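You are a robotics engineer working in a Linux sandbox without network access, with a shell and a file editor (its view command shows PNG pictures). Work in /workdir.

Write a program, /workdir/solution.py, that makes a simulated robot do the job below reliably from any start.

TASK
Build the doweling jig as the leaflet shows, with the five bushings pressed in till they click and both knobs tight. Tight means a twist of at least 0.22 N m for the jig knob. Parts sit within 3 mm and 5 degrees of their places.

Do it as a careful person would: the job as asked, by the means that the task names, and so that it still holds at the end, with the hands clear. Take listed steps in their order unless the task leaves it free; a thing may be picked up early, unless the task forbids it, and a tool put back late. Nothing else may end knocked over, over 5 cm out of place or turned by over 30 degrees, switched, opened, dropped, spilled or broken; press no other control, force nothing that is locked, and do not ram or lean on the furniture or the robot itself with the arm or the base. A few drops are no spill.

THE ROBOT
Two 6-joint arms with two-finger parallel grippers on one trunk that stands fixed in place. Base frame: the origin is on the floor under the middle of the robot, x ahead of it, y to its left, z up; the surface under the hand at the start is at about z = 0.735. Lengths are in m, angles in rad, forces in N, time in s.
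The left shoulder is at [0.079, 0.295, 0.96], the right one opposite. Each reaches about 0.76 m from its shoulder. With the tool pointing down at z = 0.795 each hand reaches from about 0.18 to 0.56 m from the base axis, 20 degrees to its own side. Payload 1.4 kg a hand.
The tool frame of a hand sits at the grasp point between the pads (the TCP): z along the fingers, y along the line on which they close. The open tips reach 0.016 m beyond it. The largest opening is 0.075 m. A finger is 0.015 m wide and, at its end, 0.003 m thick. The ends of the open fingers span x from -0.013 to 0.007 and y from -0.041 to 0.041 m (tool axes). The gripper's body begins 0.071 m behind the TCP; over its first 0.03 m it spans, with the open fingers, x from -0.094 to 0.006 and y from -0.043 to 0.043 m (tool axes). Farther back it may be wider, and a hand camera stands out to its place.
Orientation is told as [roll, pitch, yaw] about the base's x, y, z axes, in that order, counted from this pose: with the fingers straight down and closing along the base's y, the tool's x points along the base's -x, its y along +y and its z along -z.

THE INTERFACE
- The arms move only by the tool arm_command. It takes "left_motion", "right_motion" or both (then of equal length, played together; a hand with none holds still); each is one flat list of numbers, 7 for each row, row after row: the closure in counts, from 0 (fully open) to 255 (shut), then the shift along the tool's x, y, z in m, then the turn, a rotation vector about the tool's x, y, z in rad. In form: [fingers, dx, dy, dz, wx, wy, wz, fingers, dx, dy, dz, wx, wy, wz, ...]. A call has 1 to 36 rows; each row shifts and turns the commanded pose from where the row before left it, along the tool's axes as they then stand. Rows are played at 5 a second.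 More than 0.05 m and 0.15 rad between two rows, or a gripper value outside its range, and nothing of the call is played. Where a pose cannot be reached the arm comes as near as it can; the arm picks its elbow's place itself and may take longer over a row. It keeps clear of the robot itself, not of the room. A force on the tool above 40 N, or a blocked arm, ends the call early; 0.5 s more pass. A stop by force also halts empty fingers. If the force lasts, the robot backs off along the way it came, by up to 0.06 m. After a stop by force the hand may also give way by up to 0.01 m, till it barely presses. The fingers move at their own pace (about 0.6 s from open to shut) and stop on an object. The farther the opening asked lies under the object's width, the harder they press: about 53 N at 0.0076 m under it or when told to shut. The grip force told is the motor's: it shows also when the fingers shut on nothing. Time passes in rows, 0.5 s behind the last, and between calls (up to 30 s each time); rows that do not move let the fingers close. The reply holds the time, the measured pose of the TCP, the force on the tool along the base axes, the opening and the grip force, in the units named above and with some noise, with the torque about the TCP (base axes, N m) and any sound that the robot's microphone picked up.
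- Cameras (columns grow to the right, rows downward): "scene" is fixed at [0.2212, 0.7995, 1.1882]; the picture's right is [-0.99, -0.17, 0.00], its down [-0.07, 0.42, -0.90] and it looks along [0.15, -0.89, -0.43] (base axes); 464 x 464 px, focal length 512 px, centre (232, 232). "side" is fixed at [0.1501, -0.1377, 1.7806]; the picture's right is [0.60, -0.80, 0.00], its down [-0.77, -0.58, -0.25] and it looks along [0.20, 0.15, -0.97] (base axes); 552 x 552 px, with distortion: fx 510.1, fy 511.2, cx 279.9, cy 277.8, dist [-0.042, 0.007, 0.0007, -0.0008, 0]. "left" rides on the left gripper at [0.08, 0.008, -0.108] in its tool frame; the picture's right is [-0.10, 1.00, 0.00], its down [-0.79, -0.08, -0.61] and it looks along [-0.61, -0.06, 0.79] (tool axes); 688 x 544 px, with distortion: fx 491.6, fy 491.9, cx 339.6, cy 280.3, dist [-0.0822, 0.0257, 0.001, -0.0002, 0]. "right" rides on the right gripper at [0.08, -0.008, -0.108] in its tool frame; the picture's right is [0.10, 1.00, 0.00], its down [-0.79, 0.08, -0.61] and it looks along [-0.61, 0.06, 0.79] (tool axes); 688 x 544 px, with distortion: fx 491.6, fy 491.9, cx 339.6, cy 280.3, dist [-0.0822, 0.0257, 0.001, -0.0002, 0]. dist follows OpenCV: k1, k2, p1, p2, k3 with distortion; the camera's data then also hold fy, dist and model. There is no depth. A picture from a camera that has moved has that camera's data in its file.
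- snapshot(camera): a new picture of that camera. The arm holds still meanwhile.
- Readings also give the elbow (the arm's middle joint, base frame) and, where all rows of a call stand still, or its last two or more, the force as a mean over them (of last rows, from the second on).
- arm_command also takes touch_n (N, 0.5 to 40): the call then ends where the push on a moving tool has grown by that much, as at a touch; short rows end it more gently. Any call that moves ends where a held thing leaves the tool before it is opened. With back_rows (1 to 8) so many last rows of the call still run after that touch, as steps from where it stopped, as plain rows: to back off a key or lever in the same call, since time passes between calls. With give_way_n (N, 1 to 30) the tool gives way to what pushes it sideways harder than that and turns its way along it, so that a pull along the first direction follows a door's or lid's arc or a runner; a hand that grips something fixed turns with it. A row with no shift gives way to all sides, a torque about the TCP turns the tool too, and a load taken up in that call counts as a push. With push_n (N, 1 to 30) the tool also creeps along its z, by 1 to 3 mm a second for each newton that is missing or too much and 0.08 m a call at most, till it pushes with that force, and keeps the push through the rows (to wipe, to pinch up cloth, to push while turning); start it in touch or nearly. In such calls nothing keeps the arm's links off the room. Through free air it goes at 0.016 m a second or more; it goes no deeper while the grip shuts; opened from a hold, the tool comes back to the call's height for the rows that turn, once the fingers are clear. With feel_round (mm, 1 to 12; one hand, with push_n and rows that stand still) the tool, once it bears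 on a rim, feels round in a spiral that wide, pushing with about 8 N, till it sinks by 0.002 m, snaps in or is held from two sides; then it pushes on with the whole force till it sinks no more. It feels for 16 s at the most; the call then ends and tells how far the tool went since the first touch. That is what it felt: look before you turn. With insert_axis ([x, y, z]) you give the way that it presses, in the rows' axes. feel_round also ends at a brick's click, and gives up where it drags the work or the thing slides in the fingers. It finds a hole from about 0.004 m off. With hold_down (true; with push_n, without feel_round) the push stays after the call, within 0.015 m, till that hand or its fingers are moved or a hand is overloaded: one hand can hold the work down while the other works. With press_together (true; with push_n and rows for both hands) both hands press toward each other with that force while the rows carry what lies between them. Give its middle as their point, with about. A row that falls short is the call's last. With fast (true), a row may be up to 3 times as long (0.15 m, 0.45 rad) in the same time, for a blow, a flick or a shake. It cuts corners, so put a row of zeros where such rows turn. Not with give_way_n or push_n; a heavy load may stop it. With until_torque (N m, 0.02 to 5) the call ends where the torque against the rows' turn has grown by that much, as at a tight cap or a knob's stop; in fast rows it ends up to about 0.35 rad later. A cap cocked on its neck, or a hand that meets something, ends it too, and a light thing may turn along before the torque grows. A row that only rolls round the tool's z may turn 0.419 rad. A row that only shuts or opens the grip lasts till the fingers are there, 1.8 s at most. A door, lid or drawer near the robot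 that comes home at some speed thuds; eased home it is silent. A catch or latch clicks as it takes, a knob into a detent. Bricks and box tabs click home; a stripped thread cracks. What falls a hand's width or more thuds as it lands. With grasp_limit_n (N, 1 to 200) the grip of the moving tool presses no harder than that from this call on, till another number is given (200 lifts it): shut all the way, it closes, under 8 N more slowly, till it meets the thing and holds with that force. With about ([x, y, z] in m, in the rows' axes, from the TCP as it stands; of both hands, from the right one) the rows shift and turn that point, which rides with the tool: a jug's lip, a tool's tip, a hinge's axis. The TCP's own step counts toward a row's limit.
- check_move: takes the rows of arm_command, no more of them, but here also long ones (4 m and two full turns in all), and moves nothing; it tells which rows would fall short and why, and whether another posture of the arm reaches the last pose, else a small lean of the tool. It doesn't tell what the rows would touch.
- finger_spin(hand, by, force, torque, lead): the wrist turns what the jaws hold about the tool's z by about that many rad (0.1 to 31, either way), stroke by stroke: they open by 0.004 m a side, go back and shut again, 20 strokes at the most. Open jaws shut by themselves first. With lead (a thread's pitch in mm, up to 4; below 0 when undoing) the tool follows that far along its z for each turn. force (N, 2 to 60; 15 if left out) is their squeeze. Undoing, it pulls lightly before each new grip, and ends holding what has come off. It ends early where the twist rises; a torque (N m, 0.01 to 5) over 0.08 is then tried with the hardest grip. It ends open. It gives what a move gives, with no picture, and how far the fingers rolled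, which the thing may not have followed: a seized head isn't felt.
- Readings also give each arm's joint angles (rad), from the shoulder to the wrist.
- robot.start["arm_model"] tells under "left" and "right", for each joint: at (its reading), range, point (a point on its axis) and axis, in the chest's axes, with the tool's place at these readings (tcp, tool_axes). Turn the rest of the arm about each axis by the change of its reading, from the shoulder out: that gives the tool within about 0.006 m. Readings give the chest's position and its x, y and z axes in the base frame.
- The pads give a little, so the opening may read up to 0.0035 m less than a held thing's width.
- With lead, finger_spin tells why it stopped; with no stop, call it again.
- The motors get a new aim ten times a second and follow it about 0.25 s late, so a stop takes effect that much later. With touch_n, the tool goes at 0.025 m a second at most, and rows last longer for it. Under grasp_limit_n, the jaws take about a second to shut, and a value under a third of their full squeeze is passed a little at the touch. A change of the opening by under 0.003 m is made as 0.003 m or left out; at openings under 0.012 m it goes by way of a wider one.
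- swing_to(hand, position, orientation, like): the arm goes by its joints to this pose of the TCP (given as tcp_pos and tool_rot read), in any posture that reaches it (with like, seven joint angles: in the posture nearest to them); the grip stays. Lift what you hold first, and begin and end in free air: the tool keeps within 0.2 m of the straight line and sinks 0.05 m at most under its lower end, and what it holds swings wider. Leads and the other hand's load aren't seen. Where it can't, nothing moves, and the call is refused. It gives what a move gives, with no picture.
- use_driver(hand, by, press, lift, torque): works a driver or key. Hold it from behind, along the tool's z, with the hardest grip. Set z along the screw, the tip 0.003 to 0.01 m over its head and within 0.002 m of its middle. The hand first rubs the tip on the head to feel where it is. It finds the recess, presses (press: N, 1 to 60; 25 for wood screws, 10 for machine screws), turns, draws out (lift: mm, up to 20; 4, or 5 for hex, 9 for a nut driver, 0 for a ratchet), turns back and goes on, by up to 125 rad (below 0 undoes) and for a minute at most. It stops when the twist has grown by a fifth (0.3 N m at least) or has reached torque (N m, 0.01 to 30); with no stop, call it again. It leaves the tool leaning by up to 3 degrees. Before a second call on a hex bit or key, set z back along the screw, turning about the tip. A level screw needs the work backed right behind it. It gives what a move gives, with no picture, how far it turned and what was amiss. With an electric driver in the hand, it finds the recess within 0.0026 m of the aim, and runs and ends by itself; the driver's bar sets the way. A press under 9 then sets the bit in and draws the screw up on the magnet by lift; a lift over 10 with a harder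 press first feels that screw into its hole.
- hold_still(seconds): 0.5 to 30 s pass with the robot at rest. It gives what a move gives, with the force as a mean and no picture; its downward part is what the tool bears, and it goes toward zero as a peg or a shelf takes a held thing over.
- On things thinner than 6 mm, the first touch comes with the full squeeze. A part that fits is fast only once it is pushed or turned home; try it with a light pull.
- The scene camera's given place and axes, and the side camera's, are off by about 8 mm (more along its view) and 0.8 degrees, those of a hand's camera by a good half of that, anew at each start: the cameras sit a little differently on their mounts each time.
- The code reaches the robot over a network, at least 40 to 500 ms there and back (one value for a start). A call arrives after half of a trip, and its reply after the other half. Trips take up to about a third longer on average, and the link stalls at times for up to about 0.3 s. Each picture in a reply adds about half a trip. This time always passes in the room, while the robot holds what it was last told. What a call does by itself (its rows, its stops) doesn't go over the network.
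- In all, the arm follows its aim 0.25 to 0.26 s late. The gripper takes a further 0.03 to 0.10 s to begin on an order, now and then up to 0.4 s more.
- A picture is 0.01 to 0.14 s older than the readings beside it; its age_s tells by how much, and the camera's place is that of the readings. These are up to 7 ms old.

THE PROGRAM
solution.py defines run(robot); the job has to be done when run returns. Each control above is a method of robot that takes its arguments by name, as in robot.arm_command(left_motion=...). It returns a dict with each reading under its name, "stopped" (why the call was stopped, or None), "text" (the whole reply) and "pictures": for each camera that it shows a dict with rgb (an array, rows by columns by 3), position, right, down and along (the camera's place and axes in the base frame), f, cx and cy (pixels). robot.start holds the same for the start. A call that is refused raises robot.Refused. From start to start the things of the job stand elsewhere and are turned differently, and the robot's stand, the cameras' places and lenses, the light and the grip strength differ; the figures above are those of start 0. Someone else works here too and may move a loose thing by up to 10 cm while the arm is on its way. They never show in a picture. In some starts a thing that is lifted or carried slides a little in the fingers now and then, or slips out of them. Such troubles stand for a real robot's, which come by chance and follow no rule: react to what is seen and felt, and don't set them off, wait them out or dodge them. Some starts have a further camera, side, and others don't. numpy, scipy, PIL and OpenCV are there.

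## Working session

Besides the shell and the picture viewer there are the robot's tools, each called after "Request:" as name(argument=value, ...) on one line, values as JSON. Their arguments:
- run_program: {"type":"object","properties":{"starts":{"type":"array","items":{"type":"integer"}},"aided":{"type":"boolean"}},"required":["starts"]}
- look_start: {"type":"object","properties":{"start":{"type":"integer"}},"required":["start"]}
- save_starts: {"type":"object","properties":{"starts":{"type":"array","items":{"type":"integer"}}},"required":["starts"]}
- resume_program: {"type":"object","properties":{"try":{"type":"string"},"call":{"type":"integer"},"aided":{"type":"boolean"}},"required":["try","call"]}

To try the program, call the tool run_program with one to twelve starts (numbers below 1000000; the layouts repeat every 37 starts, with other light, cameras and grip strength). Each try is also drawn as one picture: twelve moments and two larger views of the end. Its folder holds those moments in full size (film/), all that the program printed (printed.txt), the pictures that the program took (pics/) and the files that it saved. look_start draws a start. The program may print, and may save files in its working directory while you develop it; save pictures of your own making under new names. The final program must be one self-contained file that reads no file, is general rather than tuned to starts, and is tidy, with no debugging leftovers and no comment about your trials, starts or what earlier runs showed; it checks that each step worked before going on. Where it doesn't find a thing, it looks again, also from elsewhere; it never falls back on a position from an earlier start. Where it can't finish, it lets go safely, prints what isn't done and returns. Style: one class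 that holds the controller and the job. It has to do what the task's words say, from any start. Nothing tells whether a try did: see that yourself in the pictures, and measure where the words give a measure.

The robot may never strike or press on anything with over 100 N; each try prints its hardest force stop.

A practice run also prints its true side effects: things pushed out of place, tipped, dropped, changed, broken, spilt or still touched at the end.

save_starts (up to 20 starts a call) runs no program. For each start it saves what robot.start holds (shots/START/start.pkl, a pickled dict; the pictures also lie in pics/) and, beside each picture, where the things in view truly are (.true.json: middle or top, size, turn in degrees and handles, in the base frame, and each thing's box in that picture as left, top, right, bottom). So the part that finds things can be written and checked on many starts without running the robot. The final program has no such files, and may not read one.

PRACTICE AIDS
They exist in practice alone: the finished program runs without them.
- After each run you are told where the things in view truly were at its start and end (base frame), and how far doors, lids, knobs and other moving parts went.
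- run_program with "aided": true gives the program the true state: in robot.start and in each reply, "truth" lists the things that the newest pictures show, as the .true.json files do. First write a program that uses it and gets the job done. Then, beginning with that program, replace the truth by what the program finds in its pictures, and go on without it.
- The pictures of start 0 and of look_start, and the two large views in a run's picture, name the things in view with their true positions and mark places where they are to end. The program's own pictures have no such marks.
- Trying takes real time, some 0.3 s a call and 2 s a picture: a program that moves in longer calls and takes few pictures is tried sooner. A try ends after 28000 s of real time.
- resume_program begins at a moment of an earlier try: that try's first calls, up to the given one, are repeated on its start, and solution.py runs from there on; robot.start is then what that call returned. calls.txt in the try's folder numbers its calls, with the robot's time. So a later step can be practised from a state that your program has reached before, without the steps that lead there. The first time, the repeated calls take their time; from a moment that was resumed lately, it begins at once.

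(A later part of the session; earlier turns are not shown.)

View /workdir/runs/032_start2014/film.png

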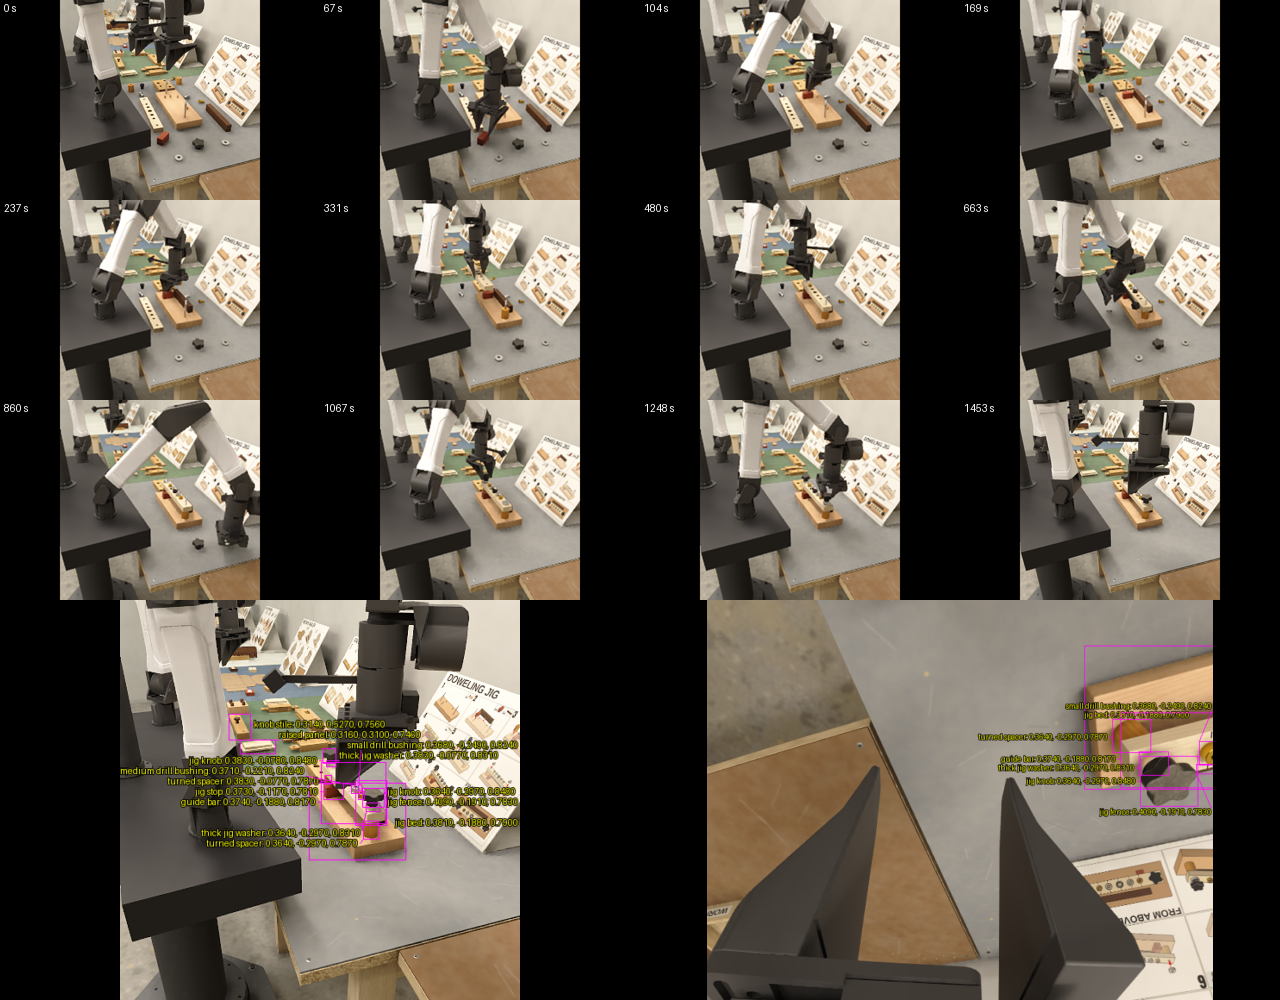

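View /workdir/tmp/ends.png

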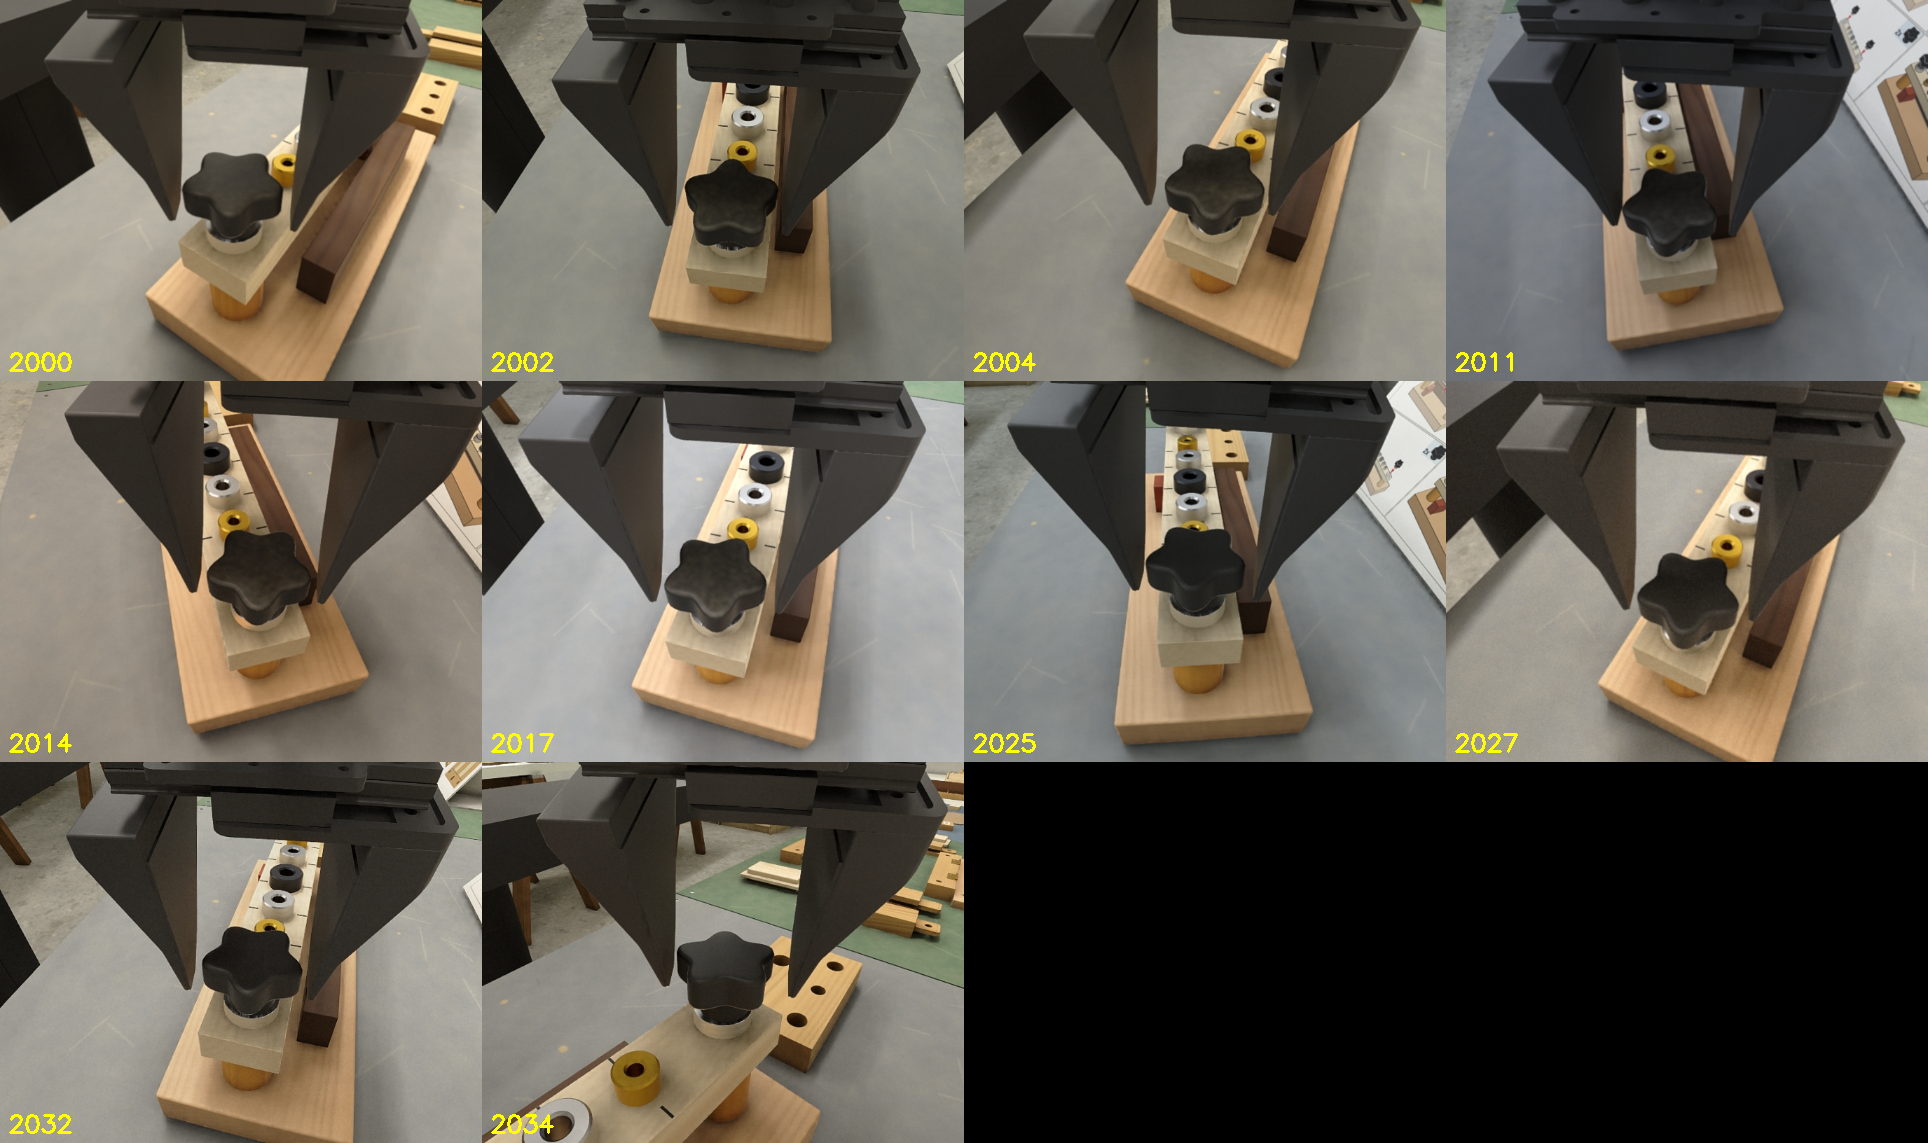

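```bash
cd /workdir; python3 - <<'E'
import numpy as np
# bed x,y,yaw | fence, stop, bar (x,y,yaw) | spacers, washers, knobs | bushings S S M M L   (mm, from the try's true end lists)
R={2000:((483,-42,-98),[(511,-46,82),(478,29,83),(476,-41,-98)],[(461,-150),(490,68),(460,-150),(490,68),(460,-150),(490,68)],[(484,21),(467,-102),(471,-73),(480,-8),(476,-41)]),
2002:((481,-239,-96),[(509,-242,-96),(474,-168,-96),(474,-238,84)],[(485,-128),(462,-348),(463,-347),(485,-129),(462,-347),(484,-128)],[(467,-300),(480,-177),(470,-271),(477,-205),(474,-238)]),
2004:((383,-139,-94),[(410,-141,-94),(373,-69,86),(375,-138,-94)],[(368,-249),(382,-29),(367,-249),(382,-30),(367,-249),(382,-29)],[(379,-76),(371,-200),(373,-171),(377,-105),(375,-138)]),
2011:((476,-140,-96),[(504,-143,-96),(469,-69,84),(468,-139,-96)],[(480,-29),(456,-249),(480,-30),(456,-248),(456,-248),(480,-30)],[(475,-77),(461,-201),(472,-106),(464,-172),(468,-139)]),
2014:((381,-188,-95),[(409,-191,-95),(373,-117,-95),(374,-188,-95)],[(383,-77),(364,-297),(364,-297),(383,-77),(364,-297),(383,-78)],[(379,-126),(368,-249),(371,-221),(377,-155)]),
2017:((479,-140,-96),[(507,-143,-96),(472,-69,-96),(472,-140,-96)],[(483,-30),(460,-249),(483,-30),(460,-249),(460,-249),(483,-30)],[(465,-202),(478,-78),(468,-173),(475,-107),(472,-140)]),
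2025:((529,-241,-95),[(557,-244,-95),(520,-170,-95),(522,-241,-95)],[(531,-131),(512,-350),(513,-350),(531,-131),(530,-131),(512,-350)],[(527,-179),(517,-303),(519,-274),(524,-208),(522,-241)]),
2027:((375,-136,-97),[(403,-140,82),(370,-65,83),(367,-135,-97)],[(353,-244),(382,-26),(381,-26),(353,-244),(382,-26),(353,-244)],[(359,-196),(375,-73),(363,-167),(371,-102),(367,-135)]),
2032:((529,-141,-96),[(557,-144,-96),(522,-70,83),(521,-141,-96)],[(509,-249),(533,-30),(510,-249),(533,-30),(533,-31),(510,-249)],[(528,-79),(514,-202),(518,-173),(525,-108),(521,-141)]),
2034:((446,-193,77),[(419,-187,77),(446,-265,77),(454,-195,-103)],[(478,-87),(430,-302),(431,-303),(478,-88),(430,-302),(478,-88)],[(468,-135),(441,-256),(462,-163),(447,-227),(454,-195)])}
for s,(b,blocks,studs,bush) in R.items():
    a=np.radians(b[2]); loc=lambda p:np.array([[np.cos(a),np.sin(a)],[-np.sin(a),np.cos(a)]])@(np.array(p[:2])-b[:2])
    e=[np.hypot(*(loc(p)-w)) for p,w in zip(blocks,[(0,28.5),(-70,-14.5),(0,-7.5)])]
    e+=[np.hypot(abs(loc(p)[0])-x,loc(p)[1]+7.5) for p,x in zip(studs+bush,[110]*6+[62,62,33,33,0])]
    print(s,'worst %.1f mm'%max(e),'worst turn',max(abs((p[2]-b[2]+90)%180-90) for p in blocks),'deg')
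E
grep -n -i "trial\|debug\|start [0-9]\|earlier run\|TODO" solution.py; tail -4 solution.py
```

```text
2000 worst 0.9 mm worst turn 1 deg
2002 worst 1.3 mm worst turn 0 deg
2004 worst 1.7 mm worst turn 0 deg
2011 worst 1.2 mm worst turn 0 deg
2014 worst 0.9 mm worst turn 0 deg
2017 worst 1.1 mm worst turn 0 deg
2025 worst 1.2 mm worst turn 0 deg
2027 worst 1.2 mm worst turn 1 deg
2032 worst 1.2 mm worst turn 1 deg
2034 worst 2.7 mm worst turn 0 deg


def run(robot):
    JigBuilder(robot).build()
```

```bash
cd /workdir && md5sum solution.py tmp/final_candidate.py && python3 -m py_compile solution.py && echo compiled && wc -l solution.py
```

```text
55c2a6d77ab81dc0a3d77f88c0e00382  solution.py
55c2a6d77ab81dc0a3d77f88c0e00382  tmp/final_candidate.py
compiled
2136 solution.py
```

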